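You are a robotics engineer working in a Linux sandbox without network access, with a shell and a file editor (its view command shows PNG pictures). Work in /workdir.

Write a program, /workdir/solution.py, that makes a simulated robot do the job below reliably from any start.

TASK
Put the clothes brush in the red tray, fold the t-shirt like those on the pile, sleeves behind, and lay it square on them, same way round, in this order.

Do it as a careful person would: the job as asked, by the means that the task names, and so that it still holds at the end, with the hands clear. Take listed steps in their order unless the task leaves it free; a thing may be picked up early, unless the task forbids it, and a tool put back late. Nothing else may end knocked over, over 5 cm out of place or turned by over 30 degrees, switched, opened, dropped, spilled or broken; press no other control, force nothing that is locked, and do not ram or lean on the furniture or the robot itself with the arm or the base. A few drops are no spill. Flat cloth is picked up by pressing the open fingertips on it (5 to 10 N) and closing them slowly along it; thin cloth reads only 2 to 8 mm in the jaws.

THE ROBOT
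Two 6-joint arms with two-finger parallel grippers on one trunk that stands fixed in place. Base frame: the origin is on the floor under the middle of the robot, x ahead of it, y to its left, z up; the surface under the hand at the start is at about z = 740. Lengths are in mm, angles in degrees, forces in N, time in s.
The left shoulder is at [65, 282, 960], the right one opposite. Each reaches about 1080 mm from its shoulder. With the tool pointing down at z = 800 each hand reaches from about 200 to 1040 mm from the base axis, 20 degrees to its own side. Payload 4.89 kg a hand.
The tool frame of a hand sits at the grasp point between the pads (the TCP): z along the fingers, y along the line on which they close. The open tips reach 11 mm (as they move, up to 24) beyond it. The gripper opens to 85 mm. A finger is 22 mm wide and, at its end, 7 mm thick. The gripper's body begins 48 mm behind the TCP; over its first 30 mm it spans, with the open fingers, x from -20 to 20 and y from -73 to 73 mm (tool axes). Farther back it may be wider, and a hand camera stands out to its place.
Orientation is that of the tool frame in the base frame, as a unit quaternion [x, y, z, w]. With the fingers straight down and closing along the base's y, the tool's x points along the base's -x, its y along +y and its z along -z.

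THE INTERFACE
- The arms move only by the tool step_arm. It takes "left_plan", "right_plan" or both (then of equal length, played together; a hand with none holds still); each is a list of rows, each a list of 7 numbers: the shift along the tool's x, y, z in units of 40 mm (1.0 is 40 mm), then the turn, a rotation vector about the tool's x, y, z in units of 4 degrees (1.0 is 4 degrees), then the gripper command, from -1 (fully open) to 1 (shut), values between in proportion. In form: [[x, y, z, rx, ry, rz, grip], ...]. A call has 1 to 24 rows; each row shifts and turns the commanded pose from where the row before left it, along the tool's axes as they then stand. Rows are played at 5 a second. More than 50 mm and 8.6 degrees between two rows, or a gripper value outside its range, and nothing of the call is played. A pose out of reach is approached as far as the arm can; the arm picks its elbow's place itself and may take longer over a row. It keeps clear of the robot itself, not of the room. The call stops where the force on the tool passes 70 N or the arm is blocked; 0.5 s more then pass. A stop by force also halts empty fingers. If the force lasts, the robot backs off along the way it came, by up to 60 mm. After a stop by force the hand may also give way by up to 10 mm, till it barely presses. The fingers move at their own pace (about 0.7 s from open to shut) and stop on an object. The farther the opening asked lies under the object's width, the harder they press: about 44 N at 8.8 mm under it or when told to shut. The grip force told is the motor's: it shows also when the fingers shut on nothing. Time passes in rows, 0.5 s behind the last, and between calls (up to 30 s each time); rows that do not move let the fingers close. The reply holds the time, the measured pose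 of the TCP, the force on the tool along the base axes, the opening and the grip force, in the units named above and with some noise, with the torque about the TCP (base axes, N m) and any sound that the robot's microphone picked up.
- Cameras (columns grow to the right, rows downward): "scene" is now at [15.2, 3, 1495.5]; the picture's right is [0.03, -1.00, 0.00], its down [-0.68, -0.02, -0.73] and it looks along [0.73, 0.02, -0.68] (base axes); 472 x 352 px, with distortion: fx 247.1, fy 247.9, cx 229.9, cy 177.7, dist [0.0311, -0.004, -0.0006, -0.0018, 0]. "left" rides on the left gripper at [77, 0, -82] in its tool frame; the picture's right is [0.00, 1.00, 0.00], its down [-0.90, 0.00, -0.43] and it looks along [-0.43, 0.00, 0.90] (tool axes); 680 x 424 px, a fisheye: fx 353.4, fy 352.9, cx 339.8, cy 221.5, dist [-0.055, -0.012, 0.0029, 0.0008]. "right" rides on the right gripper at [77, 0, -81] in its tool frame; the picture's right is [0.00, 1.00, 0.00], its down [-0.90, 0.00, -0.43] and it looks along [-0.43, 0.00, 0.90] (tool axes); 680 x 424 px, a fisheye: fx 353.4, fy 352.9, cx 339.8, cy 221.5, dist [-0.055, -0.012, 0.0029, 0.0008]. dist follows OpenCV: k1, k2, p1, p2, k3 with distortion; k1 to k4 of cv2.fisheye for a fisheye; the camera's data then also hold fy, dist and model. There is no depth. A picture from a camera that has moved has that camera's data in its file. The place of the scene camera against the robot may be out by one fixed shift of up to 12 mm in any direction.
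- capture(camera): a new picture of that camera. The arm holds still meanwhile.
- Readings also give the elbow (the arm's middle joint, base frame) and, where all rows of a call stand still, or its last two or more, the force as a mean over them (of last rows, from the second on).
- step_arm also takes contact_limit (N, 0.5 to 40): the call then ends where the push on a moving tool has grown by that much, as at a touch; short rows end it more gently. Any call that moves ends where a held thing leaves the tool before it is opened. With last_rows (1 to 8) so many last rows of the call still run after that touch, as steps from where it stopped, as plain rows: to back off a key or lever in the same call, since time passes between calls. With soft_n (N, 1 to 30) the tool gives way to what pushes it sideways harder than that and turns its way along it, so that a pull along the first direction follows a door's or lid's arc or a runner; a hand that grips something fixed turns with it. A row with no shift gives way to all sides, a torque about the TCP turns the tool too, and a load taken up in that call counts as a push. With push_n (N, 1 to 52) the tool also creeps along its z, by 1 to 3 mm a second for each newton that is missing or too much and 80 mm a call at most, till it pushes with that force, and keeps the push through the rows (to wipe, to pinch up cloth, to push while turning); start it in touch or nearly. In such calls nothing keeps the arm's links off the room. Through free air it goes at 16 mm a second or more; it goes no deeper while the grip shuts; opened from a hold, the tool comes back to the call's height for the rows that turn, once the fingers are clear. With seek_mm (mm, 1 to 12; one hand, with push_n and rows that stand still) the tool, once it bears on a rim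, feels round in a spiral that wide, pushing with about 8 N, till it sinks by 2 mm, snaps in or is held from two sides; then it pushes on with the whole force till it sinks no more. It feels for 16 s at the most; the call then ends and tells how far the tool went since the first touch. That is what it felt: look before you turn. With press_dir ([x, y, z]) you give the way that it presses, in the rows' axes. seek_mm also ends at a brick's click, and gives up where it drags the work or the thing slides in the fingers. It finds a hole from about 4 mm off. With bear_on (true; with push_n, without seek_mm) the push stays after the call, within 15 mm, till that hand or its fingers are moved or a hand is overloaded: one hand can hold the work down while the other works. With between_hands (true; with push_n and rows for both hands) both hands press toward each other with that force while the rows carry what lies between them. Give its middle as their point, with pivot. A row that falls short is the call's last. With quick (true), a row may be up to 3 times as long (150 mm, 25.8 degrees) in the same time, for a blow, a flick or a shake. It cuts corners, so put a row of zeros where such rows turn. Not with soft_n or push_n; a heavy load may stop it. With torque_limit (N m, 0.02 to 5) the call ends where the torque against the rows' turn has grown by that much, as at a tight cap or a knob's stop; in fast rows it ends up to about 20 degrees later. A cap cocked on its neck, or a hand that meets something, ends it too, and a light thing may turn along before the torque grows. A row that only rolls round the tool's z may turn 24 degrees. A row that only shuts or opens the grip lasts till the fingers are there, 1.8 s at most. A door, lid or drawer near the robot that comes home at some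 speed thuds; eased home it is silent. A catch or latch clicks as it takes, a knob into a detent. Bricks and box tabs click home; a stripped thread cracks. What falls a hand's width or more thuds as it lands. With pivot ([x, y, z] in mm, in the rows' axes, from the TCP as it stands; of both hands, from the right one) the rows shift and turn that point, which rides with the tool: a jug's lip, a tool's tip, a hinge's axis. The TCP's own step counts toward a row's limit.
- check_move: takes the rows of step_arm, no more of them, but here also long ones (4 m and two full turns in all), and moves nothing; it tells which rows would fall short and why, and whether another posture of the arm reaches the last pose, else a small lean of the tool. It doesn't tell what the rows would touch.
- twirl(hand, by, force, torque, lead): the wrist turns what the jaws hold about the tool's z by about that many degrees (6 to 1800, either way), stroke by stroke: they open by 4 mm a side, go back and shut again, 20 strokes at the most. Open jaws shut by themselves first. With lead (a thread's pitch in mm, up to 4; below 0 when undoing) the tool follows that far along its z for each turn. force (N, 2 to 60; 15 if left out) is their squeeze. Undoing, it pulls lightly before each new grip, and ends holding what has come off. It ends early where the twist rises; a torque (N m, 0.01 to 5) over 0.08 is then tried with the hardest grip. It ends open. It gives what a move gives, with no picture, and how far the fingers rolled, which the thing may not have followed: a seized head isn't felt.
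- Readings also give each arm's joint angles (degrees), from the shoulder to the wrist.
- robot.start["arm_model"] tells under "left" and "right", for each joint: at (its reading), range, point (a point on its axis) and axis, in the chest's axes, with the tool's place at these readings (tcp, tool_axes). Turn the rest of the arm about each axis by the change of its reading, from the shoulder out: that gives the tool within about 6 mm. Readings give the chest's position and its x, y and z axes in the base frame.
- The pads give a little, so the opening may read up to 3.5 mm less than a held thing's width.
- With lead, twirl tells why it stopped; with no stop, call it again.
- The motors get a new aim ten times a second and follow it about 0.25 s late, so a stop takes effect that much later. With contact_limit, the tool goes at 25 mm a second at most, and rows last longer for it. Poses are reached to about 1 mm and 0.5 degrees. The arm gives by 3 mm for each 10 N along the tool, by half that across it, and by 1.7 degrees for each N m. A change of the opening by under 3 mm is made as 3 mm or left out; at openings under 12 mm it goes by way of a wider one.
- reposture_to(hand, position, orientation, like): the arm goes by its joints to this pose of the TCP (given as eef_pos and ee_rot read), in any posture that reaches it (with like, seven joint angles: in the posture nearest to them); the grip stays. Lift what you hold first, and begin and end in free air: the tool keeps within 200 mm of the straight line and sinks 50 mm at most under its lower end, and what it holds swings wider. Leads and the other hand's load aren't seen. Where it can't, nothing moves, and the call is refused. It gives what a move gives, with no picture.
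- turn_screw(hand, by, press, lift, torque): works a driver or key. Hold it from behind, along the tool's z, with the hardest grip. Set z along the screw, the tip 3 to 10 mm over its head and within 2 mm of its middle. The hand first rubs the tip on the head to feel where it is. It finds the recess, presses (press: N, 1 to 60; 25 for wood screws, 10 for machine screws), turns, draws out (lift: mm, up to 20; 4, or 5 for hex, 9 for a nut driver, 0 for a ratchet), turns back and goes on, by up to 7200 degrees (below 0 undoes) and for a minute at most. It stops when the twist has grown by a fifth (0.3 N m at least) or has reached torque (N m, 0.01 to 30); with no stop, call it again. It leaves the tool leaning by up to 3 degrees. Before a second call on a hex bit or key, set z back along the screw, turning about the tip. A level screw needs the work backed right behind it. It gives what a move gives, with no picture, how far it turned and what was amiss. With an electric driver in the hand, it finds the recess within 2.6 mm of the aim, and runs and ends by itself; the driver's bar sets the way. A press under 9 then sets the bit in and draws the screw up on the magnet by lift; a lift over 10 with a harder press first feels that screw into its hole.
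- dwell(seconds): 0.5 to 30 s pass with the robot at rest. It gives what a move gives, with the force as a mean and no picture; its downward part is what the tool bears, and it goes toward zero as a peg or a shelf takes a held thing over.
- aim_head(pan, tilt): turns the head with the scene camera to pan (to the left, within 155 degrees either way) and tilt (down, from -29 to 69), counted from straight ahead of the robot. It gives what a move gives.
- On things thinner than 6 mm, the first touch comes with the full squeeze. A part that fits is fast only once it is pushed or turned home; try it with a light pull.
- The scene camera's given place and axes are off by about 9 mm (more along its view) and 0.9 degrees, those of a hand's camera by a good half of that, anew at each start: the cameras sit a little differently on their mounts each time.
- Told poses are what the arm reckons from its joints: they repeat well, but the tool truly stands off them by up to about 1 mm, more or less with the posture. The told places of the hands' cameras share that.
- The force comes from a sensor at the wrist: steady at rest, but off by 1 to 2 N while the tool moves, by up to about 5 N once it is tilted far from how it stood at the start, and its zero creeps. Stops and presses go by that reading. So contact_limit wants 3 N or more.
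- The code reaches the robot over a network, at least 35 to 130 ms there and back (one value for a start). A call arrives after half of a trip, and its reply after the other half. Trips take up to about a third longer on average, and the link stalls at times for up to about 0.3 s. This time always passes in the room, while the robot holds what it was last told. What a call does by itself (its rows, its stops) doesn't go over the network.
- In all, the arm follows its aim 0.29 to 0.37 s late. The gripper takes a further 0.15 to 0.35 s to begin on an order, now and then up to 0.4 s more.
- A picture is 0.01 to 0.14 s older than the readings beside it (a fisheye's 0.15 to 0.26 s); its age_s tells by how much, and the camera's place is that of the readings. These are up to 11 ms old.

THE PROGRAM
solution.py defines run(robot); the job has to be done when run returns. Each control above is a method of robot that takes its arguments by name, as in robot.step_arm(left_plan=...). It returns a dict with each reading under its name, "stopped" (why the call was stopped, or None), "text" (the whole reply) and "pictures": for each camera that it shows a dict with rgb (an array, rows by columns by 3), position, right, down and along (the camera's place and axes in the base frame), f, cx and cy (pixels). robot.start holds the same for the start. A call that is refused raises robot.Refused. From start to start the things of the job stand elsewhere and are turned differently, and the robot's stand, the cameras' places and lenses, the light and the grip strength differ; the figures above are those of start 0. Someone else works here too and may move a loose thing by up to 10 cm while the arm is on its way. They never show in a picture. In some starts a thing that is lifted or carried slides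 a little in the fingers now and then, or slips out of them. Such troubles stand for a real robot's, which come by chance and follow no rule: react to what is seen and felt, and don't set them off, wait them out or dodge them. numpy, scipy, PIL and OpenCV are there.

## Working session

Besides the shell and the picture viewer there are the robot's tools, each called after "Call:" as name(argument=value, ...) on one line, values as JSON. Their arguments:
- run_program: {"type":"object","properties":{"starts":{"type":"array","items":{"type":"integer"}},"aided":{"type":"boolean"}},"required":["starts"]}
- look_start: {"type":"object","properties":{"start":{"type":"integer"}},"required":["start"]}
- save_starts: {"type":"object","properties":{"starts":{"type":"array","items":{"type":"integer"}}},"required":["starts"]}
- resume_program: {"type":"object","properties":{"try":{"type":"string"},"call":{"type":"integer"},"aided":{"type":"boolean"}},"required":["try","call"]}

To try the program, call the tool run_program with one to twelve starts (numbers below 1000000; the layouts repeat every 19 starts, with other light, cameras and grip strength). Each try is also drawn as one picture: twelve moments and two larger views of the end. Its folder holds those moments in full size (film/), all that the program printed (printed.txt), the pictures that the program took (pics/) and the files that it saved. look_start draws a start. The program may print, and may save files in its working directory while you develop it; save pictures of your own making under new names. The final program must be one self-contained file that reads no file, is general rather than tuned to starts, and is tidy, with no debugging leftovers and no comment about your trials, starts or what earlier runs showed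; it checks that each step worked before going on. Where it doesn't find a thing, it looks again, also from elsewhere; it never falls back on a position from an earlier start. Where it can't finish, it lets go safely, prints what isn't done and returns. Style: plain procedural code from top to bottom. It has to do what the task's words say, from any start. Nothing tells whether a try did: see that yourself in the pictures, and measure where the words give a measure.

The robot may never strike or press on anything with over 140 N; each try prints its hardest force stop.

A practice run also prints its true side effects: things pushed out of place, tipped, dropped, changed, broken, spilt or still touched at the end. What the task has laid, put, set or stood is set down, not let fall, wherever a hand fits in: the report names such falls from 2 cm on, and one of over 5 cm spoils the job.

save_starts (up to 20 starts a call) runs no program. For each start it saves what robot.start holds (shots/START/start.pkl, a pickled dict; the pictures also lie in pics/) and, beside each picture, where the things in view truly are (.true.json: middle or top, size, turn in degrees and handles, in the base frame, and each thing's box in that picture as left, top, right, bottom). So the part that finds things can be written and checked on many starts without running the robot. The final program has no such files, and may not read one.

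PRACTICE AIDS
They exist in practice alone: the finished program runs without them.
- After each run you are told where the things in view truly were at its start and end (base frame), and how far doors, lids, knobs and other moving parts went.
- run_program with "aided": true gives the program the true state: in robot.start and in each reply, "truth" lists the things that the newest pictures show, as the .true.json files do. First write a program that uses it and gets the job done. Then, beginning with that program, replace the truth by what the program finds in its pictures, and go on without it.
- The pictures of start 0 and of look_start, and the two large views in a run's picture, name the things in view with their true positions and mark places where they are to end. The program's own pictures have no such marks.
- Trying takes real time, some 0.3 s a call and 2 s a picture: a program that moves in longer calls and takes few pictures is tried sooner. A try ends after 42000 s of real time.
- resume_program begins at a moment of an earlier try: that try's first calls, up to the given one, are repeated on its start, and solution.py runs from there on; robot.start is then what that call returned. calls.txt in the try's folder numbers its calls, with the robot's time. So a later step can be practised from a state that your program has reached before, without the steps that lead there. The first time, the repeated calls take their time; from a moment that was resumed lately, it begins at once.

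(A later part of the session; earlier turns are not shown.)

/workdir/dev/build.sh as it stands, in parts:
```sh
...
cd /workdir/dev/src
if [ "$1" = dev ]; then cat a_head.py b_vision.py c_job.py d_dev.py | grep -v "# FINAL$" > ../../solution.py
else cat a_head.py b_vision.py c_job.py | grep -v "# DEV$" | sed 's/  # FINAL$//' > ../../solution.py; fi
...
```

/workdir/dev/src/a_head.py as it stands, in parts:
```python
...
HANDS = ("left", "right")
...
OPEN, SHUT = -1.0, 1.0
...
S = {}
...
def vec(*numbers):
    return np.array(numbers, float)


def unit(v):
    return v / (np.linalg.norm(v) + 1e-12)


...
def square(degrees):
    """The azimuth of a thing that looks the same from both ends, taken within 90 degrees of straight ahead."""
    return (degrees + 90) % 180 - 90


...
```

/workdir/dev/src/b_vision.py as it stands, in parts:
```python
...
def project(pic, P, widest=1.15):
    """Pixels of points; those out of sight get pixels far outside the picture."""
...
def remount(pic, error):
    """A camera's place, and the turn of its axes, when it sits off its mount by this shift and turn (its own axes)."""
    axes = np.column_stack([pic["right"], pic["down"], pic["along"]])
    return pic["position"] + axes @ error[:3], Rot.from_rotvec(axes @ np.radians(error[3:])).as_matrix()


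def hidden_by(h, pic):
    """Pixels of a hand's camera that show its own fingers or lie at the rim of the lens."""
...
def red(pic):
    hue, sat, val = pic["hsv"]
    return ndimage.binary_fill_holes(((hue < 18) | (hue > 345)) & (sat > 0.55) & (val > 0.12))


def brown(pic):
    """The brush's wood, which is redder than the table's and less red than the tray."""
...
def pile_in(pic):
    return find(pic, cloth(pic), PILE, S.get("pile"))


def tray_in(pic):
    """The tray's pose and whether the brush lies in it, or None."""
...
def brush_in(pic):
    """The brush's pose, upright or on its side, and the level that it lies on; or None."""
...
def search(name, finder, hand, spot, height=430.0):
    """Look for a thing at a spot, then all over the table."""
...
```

```bash
cd /workdir/dev; cat src/d_dev.py; cat tools.py; cat fake.py; cat mock.py; cat lg.sh; cat last.py; cat stack.py; ls ../runs; nproc
```

```text
import time, builtins
T0 = time.time()
np.set_printoptions(suppress=True, linewidth=200)


def log(*a):
    with open("log.txt", "a") as f:
        f.write(" ".join(str(x) for x in a) + "\n")


def print(*a):
    log(">>", *a)
    builtins.print(*a)


def truths(name):
    return [(t["centre"], square(t["yaw"] + 90)) for t in S.get("truth") or [] if t["name"] == name]


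def say(tag):
    r = S["reply"]
    log(f"[{tag}] clock {r['clock']}", *(f"| {h[0]} {r[h+'_eef_pos']} F {r[h+'_wrist_force']} o {r[h+'_opening']}" for h in HANDS), r["stopped"] or "")


def tr(tag):
    for t in S.get("truth") or []:
        if t["name"] == "teal t-shirt":
            f = lambda k: np.round(t[k]).astype(int).tolist()
            log("  truth", tag, "H1 H2 S1 S2", f("own_corners"), "neck", f("neck"), "open", t["lies_open"], "top", t["top_z"], "corners", f("corners"))


def stage(name):
    log("STEP", name, "clock", S["reply"]["clock"], "real", round(time.time() - T0))


def give_up_early(attempt):
    if attempt >= 2 or time.time() - T0 > 3300:
        raise Trouble("dev limit")
import json, numpy as np, cv2
exec(open('/workdir/dev/base.py').read()); exec(open('/workdir/dev/cam.py').read())
import builtins
print=builtins.print
exec(open('/workdir/dev/vis.py').read())
def load(path,cal=True):
    path = path.replace('.png','')
    d = json.load(open(path+'.json'))
    for k in ('position','right','down','along','dist'): d[k]=np.array(d[k],float)
    d['rgb']=cv2.imread(path+'.png')[...,::-1].copy()
    if d['model']=='fisheye':
        import os,glob
        o=85
        run=os.path.dirname(os.path.dirname(path))
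        if os.path.exists(run+'/tools.txt') and '000_' not in os.path.basename(path):
            fs=[f[:-4] for f in sorted(glob.glob(run+'/pics/*.png')) if 'scene' not in f and '/000_' not in f]
            os_=[float(l.split()[1]) for l in open(run+'/tools.txt')]
            fs=fs[len(fs)-len(os_):]
            if path in fs: o=os_[fs.index(path)]
        y=d['right']; z=unit(0.9026*d['along']-0.4305*d['down']); x=np.cross(y,z)
        R=np.stack([x,y,z],1); d['tool']=(d['position']-R@vec(77,0,-82),R,o/2)
        h='left' if 'left' in os.path.basename(path) else 'right'
        if cal and os.path.exists(run+'/log.txt'):
            for l in open(run+'/log.txt'):
                if l.startswith('calibrated '+h):
                    m=np.array(l[l.index('[')+1:l.index(']')].split(),float)[:6]
                    d['position'],T=remount(d,m)
                    for k in ('right','down','along'): d[k]=T@d[k]
    return d
def ortho(pic,z=740,x0=400,x1=1400,y0=-700,y1=700,mm=2.0):
    X,Y=np.meshgrid(np.arange(x1,x0,-mm),np.arange(y1,y0,-mm),indexing='ij')
    uv=project(pic,np.stack([X,Y,np.full_like(X,z)],-1)).astype(np.float32)
    return cv2.remap(pic['rgb'],uv[...,0],uv[...,1],cv2.INTER_CUBIC)
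def grid(im,x0=400,x1=1400,y0=-700,y1=700,mm=2.0,st=100):
    im=im.copy()
    for x in range(int(np.ceil(x0/st))*st,int(x1),st):
        r=int((x1-x)/mm); im[r:r+1,::4]=(255,255,0); cv2.putText(im,str(x),(2,r-2),0,0.35,(255,255,0))
    for y in range(int(np.ceil(y0/st))*st+ (st if y0%st==0 else 0),int(y1),st):
        c=int((y1-y)/mm); im[::4,c:c+1]=(255,255,0); cv2.putText(im,str(y),(c+2,10),0,0.35,(255,255,0))
    return im
def save(path,im): cv2.imwrite(path,np.ascontiguousarray(im[...,::-1]))
def tile(ims,cols):
    h=max(i.shape[0] for i in ims); w=max(i.shape[1] for i in ims)
    ims=[np.pad(i,((0,h-i.shape[0]),(0,w-i.shape[1]),(0,0))) for i in ims]
    while len(ims)%cols: ims.append(np.zeros_like(ims[0]))
    return np.vstack([np.hstack(ims[r:r+cols]) for r in range(0,len(ims),cols)])
"""Dry run of solution.py's motion code is not possible without pictures; this only checks names."""
import ast,sys,builtins
src=open('/workdir/solution.py').read(); t=ast.parse(src)
defined=set(dir(builtins))
for n in ast.walk(t):
    if isinstance(n,(ast.FunctionDef,ast.ClassDef)): defined.add(n.name)
    elif isinstance(n,ast.arg): defined.add(n.arg)
    elif isinstance(n,ast.Name) and isinstance(n.ctx,ast.Store): defined.add(n.id)
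    elif isinstance(n,ast.alias): defined.add((n.asname or n.name).split('.')[0])
    elif isinstance(n,ast.ExceptHandler) and n.name: defined.add(n.name)
used={n.id for n in ast.walk(t) if isinstance(n,ast.Name) and isinstance(n.ctx,ast.Load)}
print('undefined',used-defined, 'unused',[n.name for n in t.body if isinstance(n,ast.FunctionDef) and n.name not in used and n.name!='run'])
"""Kinematic stand-in with painted pictures, to catch coding and reach errors before a slow run."""
import sys, os, json, pickle, builtins
os.chdir('/tmp'); open('log.txt','w').close()
exec(open('/workdir/solution.py').read())
say0=print
print=builtins.print
np.set_printoptions(suppress=True, linewidth=200)
start=pickle.load(open('/workdir/shots/0/start.pkl','rb'))
half=[(-24,0),(-22,30),(-14,57),(-1,74),(-14,88),(-48,170),(-76,230),(-171,350),(-279,287),(-274,238),(-665,232)]
SHAPE=np.array(half[::-1]+[(a,-b) for a,b in half[1:]],float)
STRIP=np.array([(-665,141),(-20,141),(0,75),(-18,40),(-18,-40),(0,-75),(-20,-141),(-665,-141)],float)
PILEP=np.array([(-360,137),(-20,137),(0,75),(-18,40),(-18,-40),(0,-75),(-20,-137),(-360,-137)],float)
class Mock:
    class Refused(Exception): pass
    def __init__(s):
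        s.start=start; s.P={h:np.array(start[h+'_eef_pos'],float) for h in HANDS}; s.R={h:Rot.from_quat(start[h+'_ee_rot']).as_matrix() for h in HANDS}
        s.o={h:85 for h in HANDS}; s.t=0; s.things=[]; s.scene=None
    def reply(s):
        r={'clock':round(s.t,1),'stopped':None,'text':''}
        for h in HANDS: r.update({h+'_eef_pos':s.P[h].round(1).tolist(),h+'_ee_rot':Rot.from_matrix(s.R[h]).as_quat(),h+'_opening':s.o[h],h+'_wrist_force':[0,0,0]})
        return r
    def step_arm(s,quick=False,**kw):
        for h in HANDS:
            rows=kw.get(h+'_plan')
            if not rows: continue
            assert len(rows)<=24
            if 'contact_limit' in kw: rows=rows[:len(rows)//2+1]
            for r in rows:
                r=np.array(r); k=3 if quick else 1
                assert np.linalg.norm(r[:3])*40<=50*k+1e-6 and np.linalg.norm(r[3:6])*4<=8.6*k+1e-6,r
                assert not (quick and 'push_n' in kw)
                s.P[h]=s.P[h]+s.R[h]@r[:3]*40; s.R[h]=s.R[h]@Rot.from_rotvec(np.radians(4*r[3:6])).as_matrix()
                s.o[h]=max(4,(1-r[6])*42.5)
                j,m=arm_joints(h,s.P[h],s.R[h])
                if m<0 or abs(j[5])>165 or not 20<j[4]<160 or j[2]>150: print('   !!',h,s.P[h].round(),j.round(),round(m))
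            n=len(rows)
        s.t+=0.2*n+0.6
        if 'left_plan' in kw and 'right_plan' in kw: assert len(kw['left_plan'])==len(kw['right_plan'])
        print('   ->',*(f"{h[0]} {s.P[h].round()} tilt {np.degrees(np.arccos(np.clip(-s.R[h][2,2],-1,1))):.0f} j7 {arm_joints(h,s.P[h],s.R[h])[0][5]:.0f}" for h in HANDS),'t',round(s.t))
        return s.reply()
    def capture(s,camera):
        if camera=='scene':
            pic=json.load(open(s.scene+'.json')); pic={k:np.array(v) if isinstance(v,list) else v for k,v in pic.items()}; pic['rgb']=cv2.imread(s.scene+'.png')[...,::-1].copy()
        else:
            pic=dict(start['pictures'][camera]); R=s.R[camera]
            pic.update(position=s.P[camera]+R@vec(77,0,-82),right=R[:,1],down=R@unit(vec(-.9,0,-.43)),along=R@unit(vec(-.43,0,.9)))
            im=np.full((424,680,3),(190,175,150),np.uint8)
            for shape,pose,z in s.things:
                def poly(Q,c):
                    Q=np.vstack([np.linspace(a,b,12) for a,b in zip(Q,np.roll(Q,-1,0))])
                    uv=project(pic,world(pose,Q[:,:1],Q[:,1:],z),1.55); uv=uv[uv[:,0]>-900]
                    if len(uv)>2: cv2.fillPoly(im,[uv.astype(np.int32)],c)
                poly(shape,(60,150,160))
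                t=np.linspace(0,6.28,10)
                for k,c in zip((2,1,0,-1,-2),((230,80,160),(240,130,60),(245,215,60),(60,180,100),(60,110,230))): poly(np.stack([-200+19*np.cos(t),27*k+10*np.sin(t)],1),c)
                poly(np.array([(-235,-70),(-235,70),(-260,70),(-260,-70.)]),(235,235,235))
            pic['rgb']=im
        return {**s.reply(),'pictures':{camera:pic}}
def truth(*a): return None
HALF=np.array([(-362,238)]+[p for p in half[::-1] if p[0]>-300]+[(a,-b) for a,b in half[1:] if a>-300]+[(-362,-238)],float)
for way in (1,-1):
    m=Mock(); begin(m); S['pile']=vec(930,-380,-12 if way>0 else 13); S['mount']={}
    pile=lambda p:(PILEP,vec(*world(p,180,0)[:2],p[2]),777)
    def step(f,things=(),scene='/workdir/runs/014_start9/pics/102_scene'):
        print('STEP',f.__name__); m.things=[pile(S['pile']),*things]; m.scene=scene; f()
    go(stretch(710,750,-250,900)); go({h:(None,None,SHUT) for h in HANDS})
    real_tail=take_tail; real_shows=shows_print
    shows_print=lambda *a:False
    def take_tail():
        real_tail(); go({'left':carry('left',750,100,770),'right':carry('right',760,-620,890)}); m.things=[pile(S['pile']),(SHAPE,vec(800,-40,-141),744)]
    step(take_sleeves,[(SHAPE,vec(800,-40,-141),744)])
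    take_tail=real_tail
    go(stretch(570,850,130,900)); step(lay_flat)
    step(take_cross_fold,[(SHAPE,vec(1305+way*12,130,way*2),744)])
    step(fold_across)
    step(measure_half,[(HALF,vec(*world(HALF_FOLD,358,0)[:2],HALF_FOLD[2]),747)])
    real_see=see_pile
    def see_pile():
        global n
        n+=1
        if n==2: S['pile']=vec(725,-255,S['pile'][2])
        if n==4: S['pile']=S['home']+(3,3,0)
        m.things=[pile(S['pile'])]
        return real_see()
    n=0
    step(fetch_pile); step(take_fold_line); step(fold_sides); step(check_stack)
    see_pile=real_see; go(stretch(500,650,130,1300)); go({h:(None,None,SHUT) for h in HANDS}); step(gather)
#!/bin/bash
for d in "$@"; do echo "== $d"; grep -v "^   rows.* $" /workdir/runs/$d/log.txt | grep -v "^.hover\|^calibrated\|^found\|^relay\|changed by as much" | sed 's/\.[0-9]\([],]\)/\1/g; s/F \[[^]]*\] //g; s/ corners.*//; s/, /,/g; s/H1 H2 S1 S2//; s/real [0-9]* //' | cut -c1-150; done
import sys,glob,os
from tools import *
# last.py cols scale run:from:to ...
cols=int(sys.argv[1]); sc=float(sys.argv[2]); ims=[]
for a in sys.argv[3:]:
    r,i,j=(a.split(':')+['',''])[:3]
    fs=sorted(glob.glob(f'/workdir/runs/{r}/pics/*.png'))
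    for f in fs[int(i) if i else None:int(j) if j else None]:
        n=os.path.basename(f)[:-4]; im=cv2.imread(f)
        if 'scene' not in n: im=im[::-1,::-1]
        k=sc*(424/352 if 'scene' in n else 1)
        im=cv2.resize(im,None,fx=k,fy=k,interpolation=cv2.INTER_AREA)
        cv2.putText(im,r[4:]+' '+n,(3,12),0,0.45,(0,255,255),1); ims.append(im)
cv2.imwrite('/workdir/v/a.png',tile(ims,cols))
import sys,glob,re
from tools import *
# stack.py run:pic[:z] ...   plan view in the pile's true axes
ims=[]
for a in sys.argv[1:]:
    r,n,*z=a.split(':'); z=float(z[0]) if z else 800
    f=glob.glob(f'/workdir/runs/{r}/pics/{n}_*.png')[0]
    pic=load(f)
    log=open(f'/workdir/runs/{r}/log.txt').read()
    piles=[eval(l[l.index('[('):]) for l in log.split('\n') if l.startswith('  pile') and '[(' in l]
    P=min(piles,key=lambda p:np.linalg.norm(np.array(p[0][0][:2])-pic['position'][:2]-(130,0)))
    top=max(P,key=lambda t:t[0][2]); pose=vec(*top[0][:2],top[1])
    mm=0.8
    A,B=np.meshgrid(np.arange(250,-250,-mm),np.arange(230,-230,-mm),indexing='ij')
    uv=project(pic,world(pose,A[...,None],B[...,None],z)).astype(np.float32)
    im=cv2.remap(pic['rgb'],uv[...,0],uv[...,1],cv2.INTER_CUBIC)
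    px=lambda a,b:(int((230-b)/mm),int((250-a)/mm))
    cv2.rectangle(im,px(186,143),px(-186,-143),(255,255,0),1)
    cv2.rectangle(im,px(211,168),px(-211,-168),(255,0,0),1)
    cv2.rectangle(im,px(161,118),px(-161,-118),(255,0,0),1)
    cv2.line(im,px(250,0),px(150,0),(255,255,0),1)
    cv2.putText(im,f'{r} {n} z={z:.0f} cam {local(pic["position"],pose).round()}',(3,12),0,0.45,(255,255,255),1)
    ims.append(im)
save('/workdir/v/a.png',tile(ims,min(3,len(ims))))
002_start1
003_start0
004_start1
004_start12
004_start13
004_start16
004_start18
004_start2
004_start3
004_start4
004_start5
004_start6
004_start8
004_start9
005_start1
006_start0
006_start2
006_start3
006_start5
006_start7
006_start9
007_start0
007_start2
007_start3
007_start5
007_start7
007_start9
008_start0
008_start2
008_start3
008_start5
008_start7
008_start9
009_start0
009_start2
009_start3
009_start5
009_start7
009_start9
010_start0
010_start2
010_start3
010_start5
010_start7
010_start9
011_start0
011_start2
011_start3
011_start5
011_start7
011_start9
012_start0
012_start16
012_start3
012_start5
012_start7
012_start9
013_start0
013_start16
013_start3
013_start5
013_start7
013_start9
014_start0
014_start16
014_start3
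014_start5
014_start7
014_start9
015_start0
016_start1
016_start10
016_start2
016_start4
016_start6
016_start8
017_start0
018_start0
019_start0
020_start0
021_start2
021_start3
021_start4
021_start5
021_start6
021_start8
022_start2
022_start3
022_start4
022_start5
022_start6
022_start8
023_start0
024_start2
025_start8
026_start8
2
```

```bash
cd /workdir/dev; cat > nt.py <<'EOF'
"""Tools on top of the new source."""
import json, os, glob, builtins
for _f in ('a_head','b_vision','c_job','d_dev'):
    exec(''.join(l for l in open(f'/workdir/dev/src/{_f}.py') if not l.rstrip().endswith('# FINAL')))
print=builtins.print
def log(*a): builtins.print(*a)
S.update(mount={}, grip={h:OPEN for h in HANDS})
def prepare(d,h,o=85,mount=None):
    for k in ('position','right','down','along','dist'): d[k]=np.array(d[k],float)
    if d['model']=='fisheye':
        y=d['right']; z=unit(0.9026*d['along']-0.4305*d['down']); x=np.cross(y,z)
        R=np.stack([x,y,z],1)
        S['reply']={h+'_eef_pos':d['position']-R@vec(77,0,-82),h+'_ee_rot':Rot.from_matrix(R).as_quat(),h+'_opening':o}
        if mount is not None:
            d['position'],T=remount(d,mount)
            for k in ('right','down','along'): d[k]=T@d[k]
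    d["smooth"] = cv2.GaussianBlur(d["rgb"].astype(np.float32) / 255, (0, 0), 0.8)
    d["hsv"] = cv2.split(cv2.cvtColor(d["smooth"], cv2.COLOR_RGB2HSV))
    if d['model']=='fisheye': d['hidden']=hidden_by(h,d)
    return d
def load(path,cal=True):
    if not os.path.exists(path) and ':' in path:
        r,n=path.split(':'); path=glob.glob(f'/workdir/runs/{r}/pics/{int(n):03d}_*.png')[0]
    path = path.replace('.png','')
    d = json.load(open(path+'.json'))
    d['rgb']=cv2.imread(path+'.png')[...,::-1].copy()
    h='left' if 'left' in os.path.basename(path) else 'right'
    o=85; m=None
    if d['model']=='fisheye':
        run=os.path.dirname(os.path.dirname(path))
        if os.path.exists(run+'/tools.txt') and '000_' not in os.path.basename(path):
            fs=[f[:-4] for f in sorted(glob.glob(run+'/pics/*.png')) if 'scene' not in f and '/000_' not in f]
            os_=[float(l.split()[1]) for l in open(run+'/tools.txt')]
            fs=fs[len(fs)-len(os_):]
            if path in fs: o=os_[fs.index(path)]
        if cal and os.path.exists(run+'/log.txt'):
            for l in open(run+'/log.txt'):
                if l.startswith('calibrated '+h):
                    m=np.array(l[l.index('[')+1:l.index(']')].split(),float)[:6]
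    return prepare(d,h,o,m)
def ortho(pic,z=740,x0=400,x1=1400,y0=-700,y1=700,mm=2.0):
    X,Y=np.meshgrid(np.arange(x1,x0,-mm),np.arange(y1,y0,-mm),indexing='ij')
    uv=project(pic,np.stack([X,Y,np.full_like(X,z)],-1)).astype(np.float32)
    return cv2.remap(pic['rgb'],uv[...,0],uv[...,1],cv2.INTER_CUBIC)
def save(path,im): cv2.imwrite(path,np.ascontiguousarray(im[...,::-1]))
def tile(ims,cols):
    h=max(i.shape[0] for i in ims); w=max(i.shape[1] for i in ims)
    ims=[np.pad(i,((0,h-i.shape[0]),(0,w-i.shape[1]),(0,0))) for i in ims]
    while len(ims)%cols: ims.append(np.zeros_like(ims[0]))
    return np.vstack([np.hstack(ims[r:r+cols]) for r in range(0,len(ims),cols)])
EOF
for r in 021_start6 022_start3; do head -60 ../runs/$r/log.txt | grep -v "^   rows" | cut -c1-190; ls ../runs/$r/pics | grep png | tr '\n' ' '; done
```

```text
STEP survey clock 0.0 real 0
calibrated right [  -1.8    2.4   -3.6   -0.5    0.3   -0.   926.5 -321.6    0.7   -1.1    0.1] cost 164.7
calibrated left [ -1.6  -1.2  13.2  -0.1   0.5   0.1 797.4 444.1   4.6   3.6  -1.4] cost 64.3
found [ 927.50129125 -341.77147881  -12.69581038] [797.45641104 444.17898353   4.46588556]
brush [ 928. -323.    1.] 779.0 {'name': 'clothes brush', 'centre': [927.0, -321.0, 795.0], 'size': [40.0, 120.0, 32.0], 'yaw': -88.0, 'tilt': 0, 'foot_top_z': [779.0, 811.0]}
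brush [692. 202.  30.] 740.0 {'name': 'clothes brush', 'centre': [691.0, 202.0, 756.0], 'size': [40.0, 120.0, 32.0], 'yaw': -59.0, 'tilt': 0, 'foot_top_z': [740.0, 772.0]}
[the brush isn't in the hand] real 79 clock 56.2 | l [691.9, 200.8, 765.2] F [-0.2, 0.1, -0.2] o 23.6 | r [560.9, -480.5, 1079.5] F [-0.2, -0.1, 0.0] o 85.2 
brush [726. 439. -84.] 740.0 {'name': 'clothes brush', 'centre': [675.0, 275.0, 756.0], 'size': [40.0, 120.0, 32.0], 'yaw': -57.0, 'tilt': 0, 'foot_top_z': [740.0, 772.0]}
[the brush isn't in the hand] real 102 clock 74.4 | l [725.9, 439.2, 767.1] F [0.1, -0.2, 4.4] o 24.5 | r [560.3, -480.2, 1079.8] F [-0.1, 0.5, 0.3] o 85.2 
brush [674. 273.  33.] 740.0 {'name': 'clothes brush', 'centre': [675.0, 275.0, 756.0], 'size': [40.0, 120.0, 32.0], 'yaw': -57.0, 'tilt': 0, 'foot_top_z': [740.0, 772.0]}
000_left.png 000_right.png 000_scene.png 002_right.png 004_right.png 006_right.png 009_right.png 011_right.png 013_right.png 016_right.png 018_right.png 020_left.png 022_left.png 025_left.png 027_left.png 029_left.png 032_left.png 034_left.png 036_right.png 049_left.png 056_left.png 059_left.png 063_left.png 071_left.png 073_left.png 084_left.png 093_left.png 095_right.png 100_scene.png 102_left.png 107_scene.png 110_left.png 117_scene.png STEP survey clock 0.0 real 0
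calibrated right [   3.    -5.    16.    -0.2    0.5   -0.2  893.2 -368.9    1.     0.9   -0.6] cost 157.0
calibrated left [ -0.6   0.1   5.5  -0.4  -0.2  -0.5 840.8 439.1 -10.9   2.5   0.1] cost 45.2
found [ 895.02889088 -388.99007798  -12.75668114] [840.88533583 439.03312286 -10.8943104 ]
brush [ 893. -370.    1.] 779.0 {'name': 'clothes brush', 'centre': [892.0, -370.0, 795.0], 'size': [40.0, 120.0, 32.0], 'yaw': -89.0, 'tilt': 0, 'foot_top_z': [779.0, 811.0]}
brush [691. 200.  31.] 740.0 {'name': 'clothes brush', 'centre': [690.0, 199.0, 756.0], 'size': [40.0, 120.0, 32.0], 'yaw': -59.0, 'tilt': 0, 'foot_top_z': [740.0, 772.0]}
tray [742. 880.  10.] True
STEP take_sleeves clock 80.0 real 90
  truth tip H1 H2 S1 S2 [[885, 82, 743], [911, -23, 742], [767, 68, 752], [952, 57, 741]] neck [861, -121, 744] open 0.12 top 884.0 corners [[821, -121, 750], [968, -76, 802], [963, 78, 743]
  pinch {'right': (array([777.,  38., 744.]), -21)}
[pinched in 3.2] real 231 clock 87.2 | l [559.4, 520.5, 1079.3] F [-0.8, 0.4, 0.4] o 85.1 | r [779.2, 38.2, 768.2] F [0.1, 0.0, 6.3] o 5.5 
  truth hang H1 H2 S1 S2 [[796, 225, 851], [748, 130, 1076], [749, 141, 1543], [714, 150, 952]] neck [741, 255, 1302] open 0.07 top 1586.0 corners [[865, 111, 1037], [887, 148, 1014], [722, 
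  hang [740. 213. 921.] 679
  truth tip H1 H2 S1 S2 [[806, 116, 748], [709, -101, 746], [752, -599, 865], [658, 10, 747]] neck [605, -354, 739] open 0.38 top 887.0 corners [[764, -615, 870], [836, 109, 750], [666, 35, 
  pinch {'left': (array([816.,  89., 744.]), -81)}
[pinched in 8.1] real 780 clock 103.9 | l [816.4, 89.6, 767.5] F [-2.3, 0.7, 7.7] o 6.4 | r [761.4, -575.4, 887.9] F [-0.6, 1.4, 0.2] o 5.3 
SPAN 678
000_left.png 000_right.png 000_scene.png 002_right.png 004_right.png 007_right.png 009_right.png 012_right.png 014_right.png 016_right.png 019_right.png 021_left.png 023_left.png 026_left.png 028_left.png 030_left.png 033_left.png 035_left.png 037_right.png 049_left.png 060_left.png 069_left.png 071_right.png 077_scene.png 079_left.png 085_scene.png 089_left.png 096_scene.png 100_left.png 101_right.png 107_scene.png 110_left.png 114_right.png 120_right.png 127_scene.png 129_scene.png 131_scene.png 133_scene.png 136_right.png 138_right.png 140_left.png 147_right.png 150_left.png 158_left.png 160_scene.png 
```

```bash
cd /workdir/dev; cat > t5.py <<'EOF'
from nt import *
import re,time
for run in sorted(glob.glob('/workdir/runs/02[12]_start*'))+sorted(glob.glob('/workdir/runs/016_start*')):
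    lg=open(run+'/log.txt').read()
    m=re.search(r"^brush .*'centre': (\[.*?\]).*'yaw': (-?[\d.]+)",lg,re.M)
    f=re.search(r"^found \[(.*?)\] \[(.*?)\]",lg,re.M)
    if not m or not f: print(run,'no log'); continue
    tb=eval(m[1]); ty=square(float(m[2])+90)
    pile=np.array(f[1].split(),float); tray=np.array(f[2].split(),float)
    print(run,'brush truth',tb,ty,'pile',pile.round(),'tray',tray.round())
    fs=sorted(glob.glob(run+'/pics/*.png'))[3:]
    S['pile']=pile
    for p in fs[:24]:
        n=int(os.path.basename(p)[:3])
        if 'scene' in p or n>70: continue
        pic=load(p); t=time.time()
        b=brush_in(pic); t1=time.time()-t
        tr_=tray_in(pic) if 'left' in p else None
        pl=pile_in(pic) if 'right' in p else None
        print('  ',os.path.basename(p),'brush',None if b is None else (b[0].round(),b[1]),f'{t1:.1f}s','tray',None if tr_ is None else (tr_[0].round(),bool(tr_[1])),'pile',None if pl is None else pl.round())
EOF
python3 t5.py 2>&1 | sed 's/array//g; s/  */ /g' | cut -c1-140 | head -150
```

```text
/workdir/runs/021_start2 brush truth [912.0, -307.0, 795.0] 10.0 pile [ 917. -326. -5.] tray [824. 453. 18.]
 002_right.png brush (([ 913., -308., 9.]), 779.0) 0.4s tray None pile [ 917. -327. -5.]
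 004_right.png brush (([ 914., -308., 9.]), 779.0) 0.5s tray None pile [ 921. -326. -5.]
 007_right.png brush (([ 913., -307., 8.]), 779.0) 0.4s tray None pile [ 925. -327. -4.]
 009_right.png brush (([ 913., -307., 8.]), 779.0) 0.4s tray None pile [ 928. -324. -6.]
 012_right.png brush (([ 914., -307., 10.]), 779.0) 0.5s tray None pile [ 929. -328. -4.]
 014_right.png brush (([ 915., -307., 11.]), 779.0) 0.5s tray None pile [ 926. -328. -4.]
 016_right.png brush (([ 913., -307., 8.]), 779.0) 0.6s tray None pile [ 919. -326. -5.]
 019_right.png brush (([ 913., -308., 9.]), 779.0) 0.5s tray None pile [ 918. -326. -5.]
 021_left.png brush (([ 914., -313., 13.]), 779.0) 0.5s tray (([823., 452., 18.]), False) pile None
 023_left.png brush None 1.8s tray (([823., 453., 18.]), False) pile None
 026_left.png brush None 1.7s tray (([823., 453., 18.]), False) pile None
 028_left.png brush None 1.8s tray (([823., 453., 18.]), False) pile None
 030_left.png brush None 1.8s tray (([823., 453., 18.]), False) pile None
 033_left.png brush (([ 910., -307., 4.]), 779.0) 0.5s tray (([823., 452., 18.]), False) pile None
 035_left.png brush None 1.7s tray (([824., 452., 18.]), False) pile None
 037_right.png brush (([ 914., -308., 9.]), 779.0) 0.5s tray None pile [ 901. -325. -4.]
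 050_left.png brush (([686., 200., 31.]), 740.0) 0.9s tray (([823., 455., 18.]), False) pile None
 060_left.png brush None 1.7s tray (([823., 453., 18.]), True) pile None
 069_left.png brush None 1.8s tray (([740., 882., 10.]), True) pile None
/workdir/runs/021_start3 brush truth [892.0, -370.0, 795.0] 1.0 pile [ 895. -389. -13.] tray [840. 439. -11.]
 002_right.png brush (([ 894., -369., 0.]), 779.0) 0.5s tray None pile [ 898. -388. -13.]
 004_right.png brush (([ 894., -369., 1.]), 779.0) 0.5s tray None pile [ 899. -389. -13.]
 007_right.png brush (([ 893., -369., 1.]), 779.0) 0.5s tray None pile [ 900. -390. -12.]
 009_right.png brush (([ 893., -368., -0.]), 779.0) 0.5s tray None pile [ 906. -386. -13.]
 012_right.png brush (([ 893., -369., 4.]), 779.0) 0.5s tray None pile [ 908. -392. -13.]
 014_right.png brush (([ 893., -369., 2.]), 779.0) 0.5s tray None pile [ 904. -392. -12.]
 016_right.png brush (([ 893., -369., 0.]), 779.0) 0.5s tray None pile [ 896. -389. -13.]
 019_right.png brush (([ 893., -369., 0.]), 779.0) 0.5s tray None pile [ 895. -389. -13.]
 021_left.png brush (([ 904., -340., -32.]), 779.0) 0.5s tray (([841., 439., -11.]), False) pile None
 023_left.png brush None 1.7s tray (([841., 439., -11.]), False) pile None
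 026_left.png brush None 1.7s tray (([841., 440., -11.]), False) pile None
 028_left.png brush None 1.7s tray (([841., 439., -11.]), False) pile None
 030_left.png brush None 1.7s tray (([841., 439., -11.]), False) pile None
 033_left.png brush None 1.7s tray (([841., 439., -11.]), False) pile None
 035_left.png brush None 1.7s tray (([839., 439., -11.]), False) pile None
 037_right.png brush (([ 894., -369., 1.]), 779.0) 0.5s tray None pile [ 906. -390. -12.]
 050_left.png brush (([688., 198., 31.]), 740.0) 0.9s tray (([839., 442., -10.]), False) pile None
 060_left.png brush None 1.7s tray (([840., 439., -11.]), True) pile None
 070_left.png brush None 1.7s tray (([742., 880., 10.]), True) pile None
/workdir/runs/021_start4 brush truth [821.0, -383.0, 795.0] 12.0 pile [ 826. -401. -3.] tray [805. 451. 5.]
 002_right.png brush (([ 821., -383., 11.]), 779.0) 0.5s tray None pile [ 832. -401. -3.]
 004_right.png brush (([ 820., -383., 11.]), 779.0) 0.5s tray None pile [ 830. -401. -3.]
 007_right.png brush (([ 820., -383., 10.]), 779.0) 0.5s tray None pile [ 832. -402. -2.]
 009_right.png brush (([ 821., -381., 10.]), 779.0) 0.5s tray None pile [ 837. -397. -3.]
 012_right.png brush (([ 822., -382., 11.]), 779.0) 0.5s tray None pile [ 837. -403. -2.]
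 014_right.png brush (([ 823., -384., 12.]), 779.0) 0.5s tray None pile [ 833. -404. -2.]
 016_right.png brush (([ 821., -383., 10.]), 779.0) 0.5s tray None pile [ 827. -401. -3.]
 019_right.png brush (([ 821., -382., 11.]), 779.0) 0.5s tray None pile [ 826. -401. -3.]
 021_left.png brush None 1.7s tray (([803., 451., 4.]), False) pile None
 023_left.png brush None 1.6s tray (([804., 452., 5.]), False) pile None
 026_left.png brush None 1.6s tray (([803., 451., 5.]), False) pile None
 028_left.png brush None 1.6s tray (([803., 452., 5.]), False) pile None
 030_left.png brush None 1.6s tray (([803., 452., 5.]), False) pile None
 033_left.png brush None 1.6s tray (([803., 452., 5.]), False) pile None
 035_left.png brush None 1.5s tray (([805., 451., 5.]), False) pile None
 037_right.png brush (([ 821., -383., 11.]), 779.0) 0.4s tray None pile [ 839. -401. -2.]
 050_left.png brush (([690., 197., 31.]), 740.0) 0.8s tray (([800., 454., 5.]), False) pile None
 060_left.png brush None 1.8s tray (([804., 451., 5.]), True) pile None
 070_left.png brush None 1.9s tray (([738., 880., 11.]), True) pile None
/workdir/runs/021_start5 brush truth [922.0, -325.0, 795.0] 33.0 pile [ 934. -338. 17.] tray [838. 445. -7.]
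 002_right.png brush (([ 922., -324., 30.]), 779.0) 0.5s tray None pile [ 934. -339. 18.]
 004_right.png brush (([ 921., -324., 30.]), 779.0) 0.5s tray None pile [ 935. -337. 18.]
 007_right.png brush (([ 921., -324., 29.]), 779.0) 0.5s tray None pile [ 932. -339. 18.]
 009_right.png brush (([ 922., -323., 31.]), 779.0) 0.5s tray None pile [ 944. -332. 17.]
 012_right.png brush (([ 921., -324., 33.]), 779.0) 0.5s tray None pile [ 942. -339. 19.]
 014_right.png brush (([ 921., -324., 32.]), 779.0) 0.5s tray None pile [ 938. -340. 18.]
 016_right.png brush (([ 921., -324., 29.]), 779.0) 0.5s tray None pile [ 934. -337. 17.]
 019_right.png brush (([ 921., -324., 30.]), 779.0) 0.5s tray None pile [ 934. -338. 18.]
 021_left.png brush (([ 921., -327., 33.]), 779.0) 0.5s tray (([838., 445., -7.]), False) pile None
 023_left.png brush None 2.0s tray (([838., 445., -7.]), False) pile None
 026_left.png brush None 2.0s tray (([837., 445., -7.]), False) pile None
 028_left.png brush None 2.1s tray (([837., 446., -7.]), False) pile None
 030_left.png brush None 2.0s tray (([837., 445., -7.]), False) pile None
 033_left.png brush None 1.8s tray (([838., 445., -7.]), False) pile None
 035_left.png brush None 1.8s tray (([838., 445., -7.]), False) pile None
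 037_right.png brush (([ 922., -324., 31.]), 779.0) 0.5s tray None pile [ 938. -337. 18.]
 050_left.png brush (([688., 199., 32.]), 740.0) 1.0s tray (([836., 447., -6.]), True) pile None
 063_left.png brush (([671., 177., -9.]), 740.0) 1.0s tray (([720., 214., -8.]), True) pile None
/workdir/runs/021_start6 brush truth [927.0, -321.0, 795.0] 2.0 pile [ 928. -342. -13.] tray [797. 444. 4.]
 002_right.png brush (([ 926., -322., 1.]), 779.0) 0.6s tray None pile [ 927. -342. -13.]
 004_right.png brush (([ 927., -322., 1.]), 779.0) 0.6s tray None pile [ 930. -342. -13.]
 006_right.png brush (([ 925., -321., 1.]), 779.0) 0.6s tray None pile [ 932. -343. -12.]
 009_right.png brush (([ 927., -321., -0.]), 779.0) 0.6s tray None pile [ 938. -339. -13.]
 011_right.png brush (([ 928., -322., 2.]), 779.0) 0.6s tray None pile [ 941. -345. -12.]
 013_right.png brush (([ 928., -322., 2.]), 779.0) 0.5s tray None pile [ 936. -344. -12.]
 016_right.png brush (([ 926., -322., 1.]), 779.0) 0.5s tray None pile [ 929. -342. -13.]
 018_right.png brush (([ 926., -322., 1.]), 779.0) 0.5s tray None pile [ 927. -342. -13.]
 020_left.png brush (([ 931., -307., -31.]), 779.0) 0.5s tray (([798., 444., 4.]), False) pile None
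 022_left.png brush None 1.8s tray (([798., 444., 4.]), False) pile None
 025_left.png brush None 1.6s tray (([797., 444., 4.]), False) pile None
 027_left.png brush None 1.6s tray (([797., 444., 5.]), False) pile None
 029_left.png brush None 1.7s tray (([797., 444., 5.]), False) pile None
 032_left.png brush (([ 928., -331., 5.]), 779.0) 0.4s tray (([797., 444., 5.]), False) pile None
 034_left.png brush None 1.6s tray (([798., 444., 4.]), False) pile None
 036_right.png brush (([ 927., -323., 1.]), 779.0) 0.4s tray None pile [ 939. -344. -12.]
 049_left.png brush (([690., 201., 31.]), 740.0) 0.9s tray (([797., 448., 5.]), False) pile None
 056_left.png brush (([675., 273., 33.]), 740.0) 0.9s tray (([798., 444., 4.]), False) pile None
 059_left.png brush (([675., 274., 33.]), 740.0) 0.9s tray (([797., 447., 5.]), False) pile None
 063_left.png brush (([676., 275., 32.]), 740.0) 0.8s tray (([798., 444., 5.]), False) pile None
/workdir/runs/021_start8 brush truth [851.0, -322.0, 795.0] 15.0 pile [ 858. -340. 0.] tray [789. 441. -24.]
 002_right.png brush (([ 852., -323., 14.]), 779.0) 0.4s tray None pile [ 862. -341. 1.]
 004_right.png brush (([ 851., -322., 14.]), 779.0) 0.4s tray None pile [ 862. -340. 0.]
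 007_right.png brush (([ 851., -322., 12.]), 779.0) 0.4s tray None pile [ 864. -341. 1.]
 009_right.png brush (([ 852., -321., 13.]), 779.0) 0.4s tray None pile [ 869. -336. -0.]
 011_right.png brush (([ 853., -322., 15.]), 779.0) 0.5s tray None pile [ 869. -342. 1.]
 014_right.png brush (([ 852., -322., 15.]), 779.0) 0.5s tray None pile [ 864. -342. 1.]
 016_right.png brush (([ 851., -321., 13.]), 779.0) 0.5s tray None pile [ 859. -339. 0.]
 018_right.png brush (([ 851., -322., 13.]), 779.0) 0.5s tray None pile [ 858. -340. 0.]
 021_left.png brush (([ 861., -302., -25.]), 779.0) 0.5s tray (([791., 440., -24.]), False) pile None
 023_left.png brush None 1.6s tray (([790., 441., -23.]), False) pile None
 025_left.png brush None 1.6s tray (([790., 440., -24.]), False) pile None
 028_left.png brush None 2.1s tray (([791., 441., -24.]), False) pile None
 030_left.png brush None 1.8s tray (([790., 440., -23.]), False) pile None
 032_left.png brush (([ 855., -304., -23.]), 779.0) 0.5s tray (([790., 440., -24.]), False) pile None
 035_left.png brush None 2.0s tray (([789., 440., -24.]), False) pile None
 037_right.png brush (([ 852., -322., 14.]), 779.0) 0.6s tray None pile [ 870. -340. 1.]
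 050_left.png brush (([687., 199., 31.]), 740.0) 1.1s tray (([788., 443., -23.]), False) pile None
 060_left.png brush None 2.0s tray (([789., 440., -24.]), True) pile None
 069_left.png brush None 2.0s tray (([743., 880., 10.]), True) pile None
/workdir/runs/022_start2 brush truth [912.0, -307.0, 795.0] 10.0 pile [ 918. -325. -5.] tray [824. 452. 18.]
 002_right.png brush (([ 912., -308., 9.]), 779.0) 0.5s tray None pile [ 917. -326. -5.]
 004_right.png brush (([ 913., -307., 9.]), 779.0) 0.5s tray None pile [ 920. -326. -5.]
 007_right.png brush (([ 912., -308., 8.]), 779.0) 0.5s tray None pile [ 924. -327. -4.]
 009_right.png brush (([ 912., -307., 8.]), 779.0) 0.5s tray None pile [ 928. -323. -5.]
 012_right.png brush (([ 914., -308., 11.]), 779.0) 0.5s tray None pile [ 929. -328. -4.]
 014_right.png brush (([ 914., -307., 10.]), 779.0) 0.5s tray None pile [ 925. -328. -4.]
 016_right.png brush (([ 912., -307., 8.]), 779.0) 0.5s tray None pile [ 918. -326. -5.]
 019_right.png brush (([ 913., -307., 8.]), 779.0) 0.5s tray None pile [ 918. -325. -5.]
 021_left.png brush (([ 915., -311., 12.]), 779.0) 0.5s tray (([824., 454., 18.]), False) pile None
 023_left.png brush None 1.8s tray (([824., 453., 18.]), False) pile None
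 026_left.png brush None 1.8s tray (([823., 452., 18.]), False) pile None
 028_left.png brush None 1.8s tray (([823., 453., 18.]), False) pile None
 030_left.png brush None 1.8s tray (([823., 453., 18.]), False) pile None
 033_left.png brush (([ 912., -306., 3.]), 779.0) 0.5s tray (([823., 453., 18.]), False) pile None
 035_left.png brush None 1.8s tray (([824., 452., 18.]), False) pile None
 037_right.png brush (([ 913., -307., 9.]), 779.0) 0.5s tray None pile [ 929. -326. -4.]
 049_left.png brush (([688., 200., 32.]), 740.0) 1.0s tray (([824., 455., 18.]), False) pile None
 059_left.png brush None 1.8s tray (([823., 453., 18.]), True) pile None
 069_left.png brush None 1.9s tray (([740., 884., 11.]), True) pile None
/workdir/runs/022_start3 brush truth [892.0, -370.0, 795.0] 1.0 pile [ 895. -389. -13.] tray [841. 439. -11.]
 002_right.png brush (([ 894., -369., 0.]), 779.0) 0.5s tray None pile [ 898. -388. -13.]
 004_right.png brush (([ 894., -369., 1.]), 779.0) 0.5s tray None pile [ 899. -389. -13.]
 007_right.png brush (([ 893., -369., 1.]), 779.0) 0.5s tray None pile [ 900. -390. -12.]
 009_right.png brush (([ 894., -368., -0.]), 779.0) 0.5s tray None pile [ 906. -386. -13.]
 012_right.png brush (([ 893., -369., 4.]), 779.0) 0.5s tray None pile [ 908. -392. -13.]
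 014_right.png brush (([ 893., -369., 2.]), 779.0) 0.5s tray None pile [ 904. -392. -12.]
 016_right.png brush (([ 893., -369., -0.]), 779.0) 0.5s tray None pile [ 896. -389. -13.]
 019_right.png brush (([ 893., -369., 0.]), 779.0) 0.5s tray None pile [ 895. -389. -13.]
 021_left.png brush (([ 907., -339., -32.]), 779.0) 0.5s tray (([841., 439., -11.]), False) pile None
```

```bash
cd /workdir/dev; grep -v "^   rows" ../runs/021_start5/log.txt | head -20 | cut -c1-200; cat > t6.py <<'EOF'
from nt import *
ims=[]
for a in ('021_start5:50','021_start5:63'):
    pic=load(a); im=pic['rgb'].copy(); ims.append(im)
    m=im.copy(); m[red(pic)]=(255,0,255); m[brown(pic)]=(255,255,0); ims.append(m)
save('/workdir/v/a.png',tile(ims,2))
EOF
python3 t6.py
```

```text
STEP survey clock 0.0 real 0
calibrated right [  -3.7   -0.     5.2   -0.1    0.3   -0.1  921.7 -324.    31.     0.9   -0.5] cost 173.8
calibrated left [ -3.4   2.7  -2.8  -1.1   0.   -0.4 837.  445.1  -6.6   2.6  -0. ] cost 61.5
found [ 934.09367742 -337.88464443   17.49598252] [837.7456409  444.92491355  -6.57711218]
brush [ 922. -324.   31.] 779.0 {'name': 'clothes brush', 'centre': [922.0, -325.0, 795.0], 'size': [40.0, 120.0, 32.0], 'yaw': -57.0, 'tilt': 0, 'foot_top_z': [779.0, 811.0]}
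brush [687. 199.  32.] 740.0 {'name': 'clothes brush', 'centre': [687.0, 198.0, 756.0], 'size': [40.0, 120.0, 32.0], 'yaw': -58.0, 'tilt': 0, 'foot_top_z': [740.0, 772.0]}
[stopped in row 2 (left hand): the force on the tool passed its limit at 70 N (the readings are from after the stop); the commanded pose is now the measured one] real 92 clock 70.0 | l [686.0, 196.9, 
tray [717. 212.  -7.] True
tray [717. 212.  -7.] True
tray [718. 212.  -7.] True
[TROUBLE the tray can't be moved] real 129 clock 102.3 | l [701.4, 159.6, 1040.0] F [0.2, 0.0, -0.5] o 85.1 | r [559.7, -479.3, 1079.5] F [0.1, 0.1, -0.7] o 85.1 
  truth trouble H1 H2 S1 S2 [[855, -122, 743], [829, -18, 742], [972, -109, 752], [788, -97, 741]] neck [879, 81, 744] open 0.12 top 884.0 corners [[777, -119, 743], [992, -94, 747], [919, 80, 750], [
```

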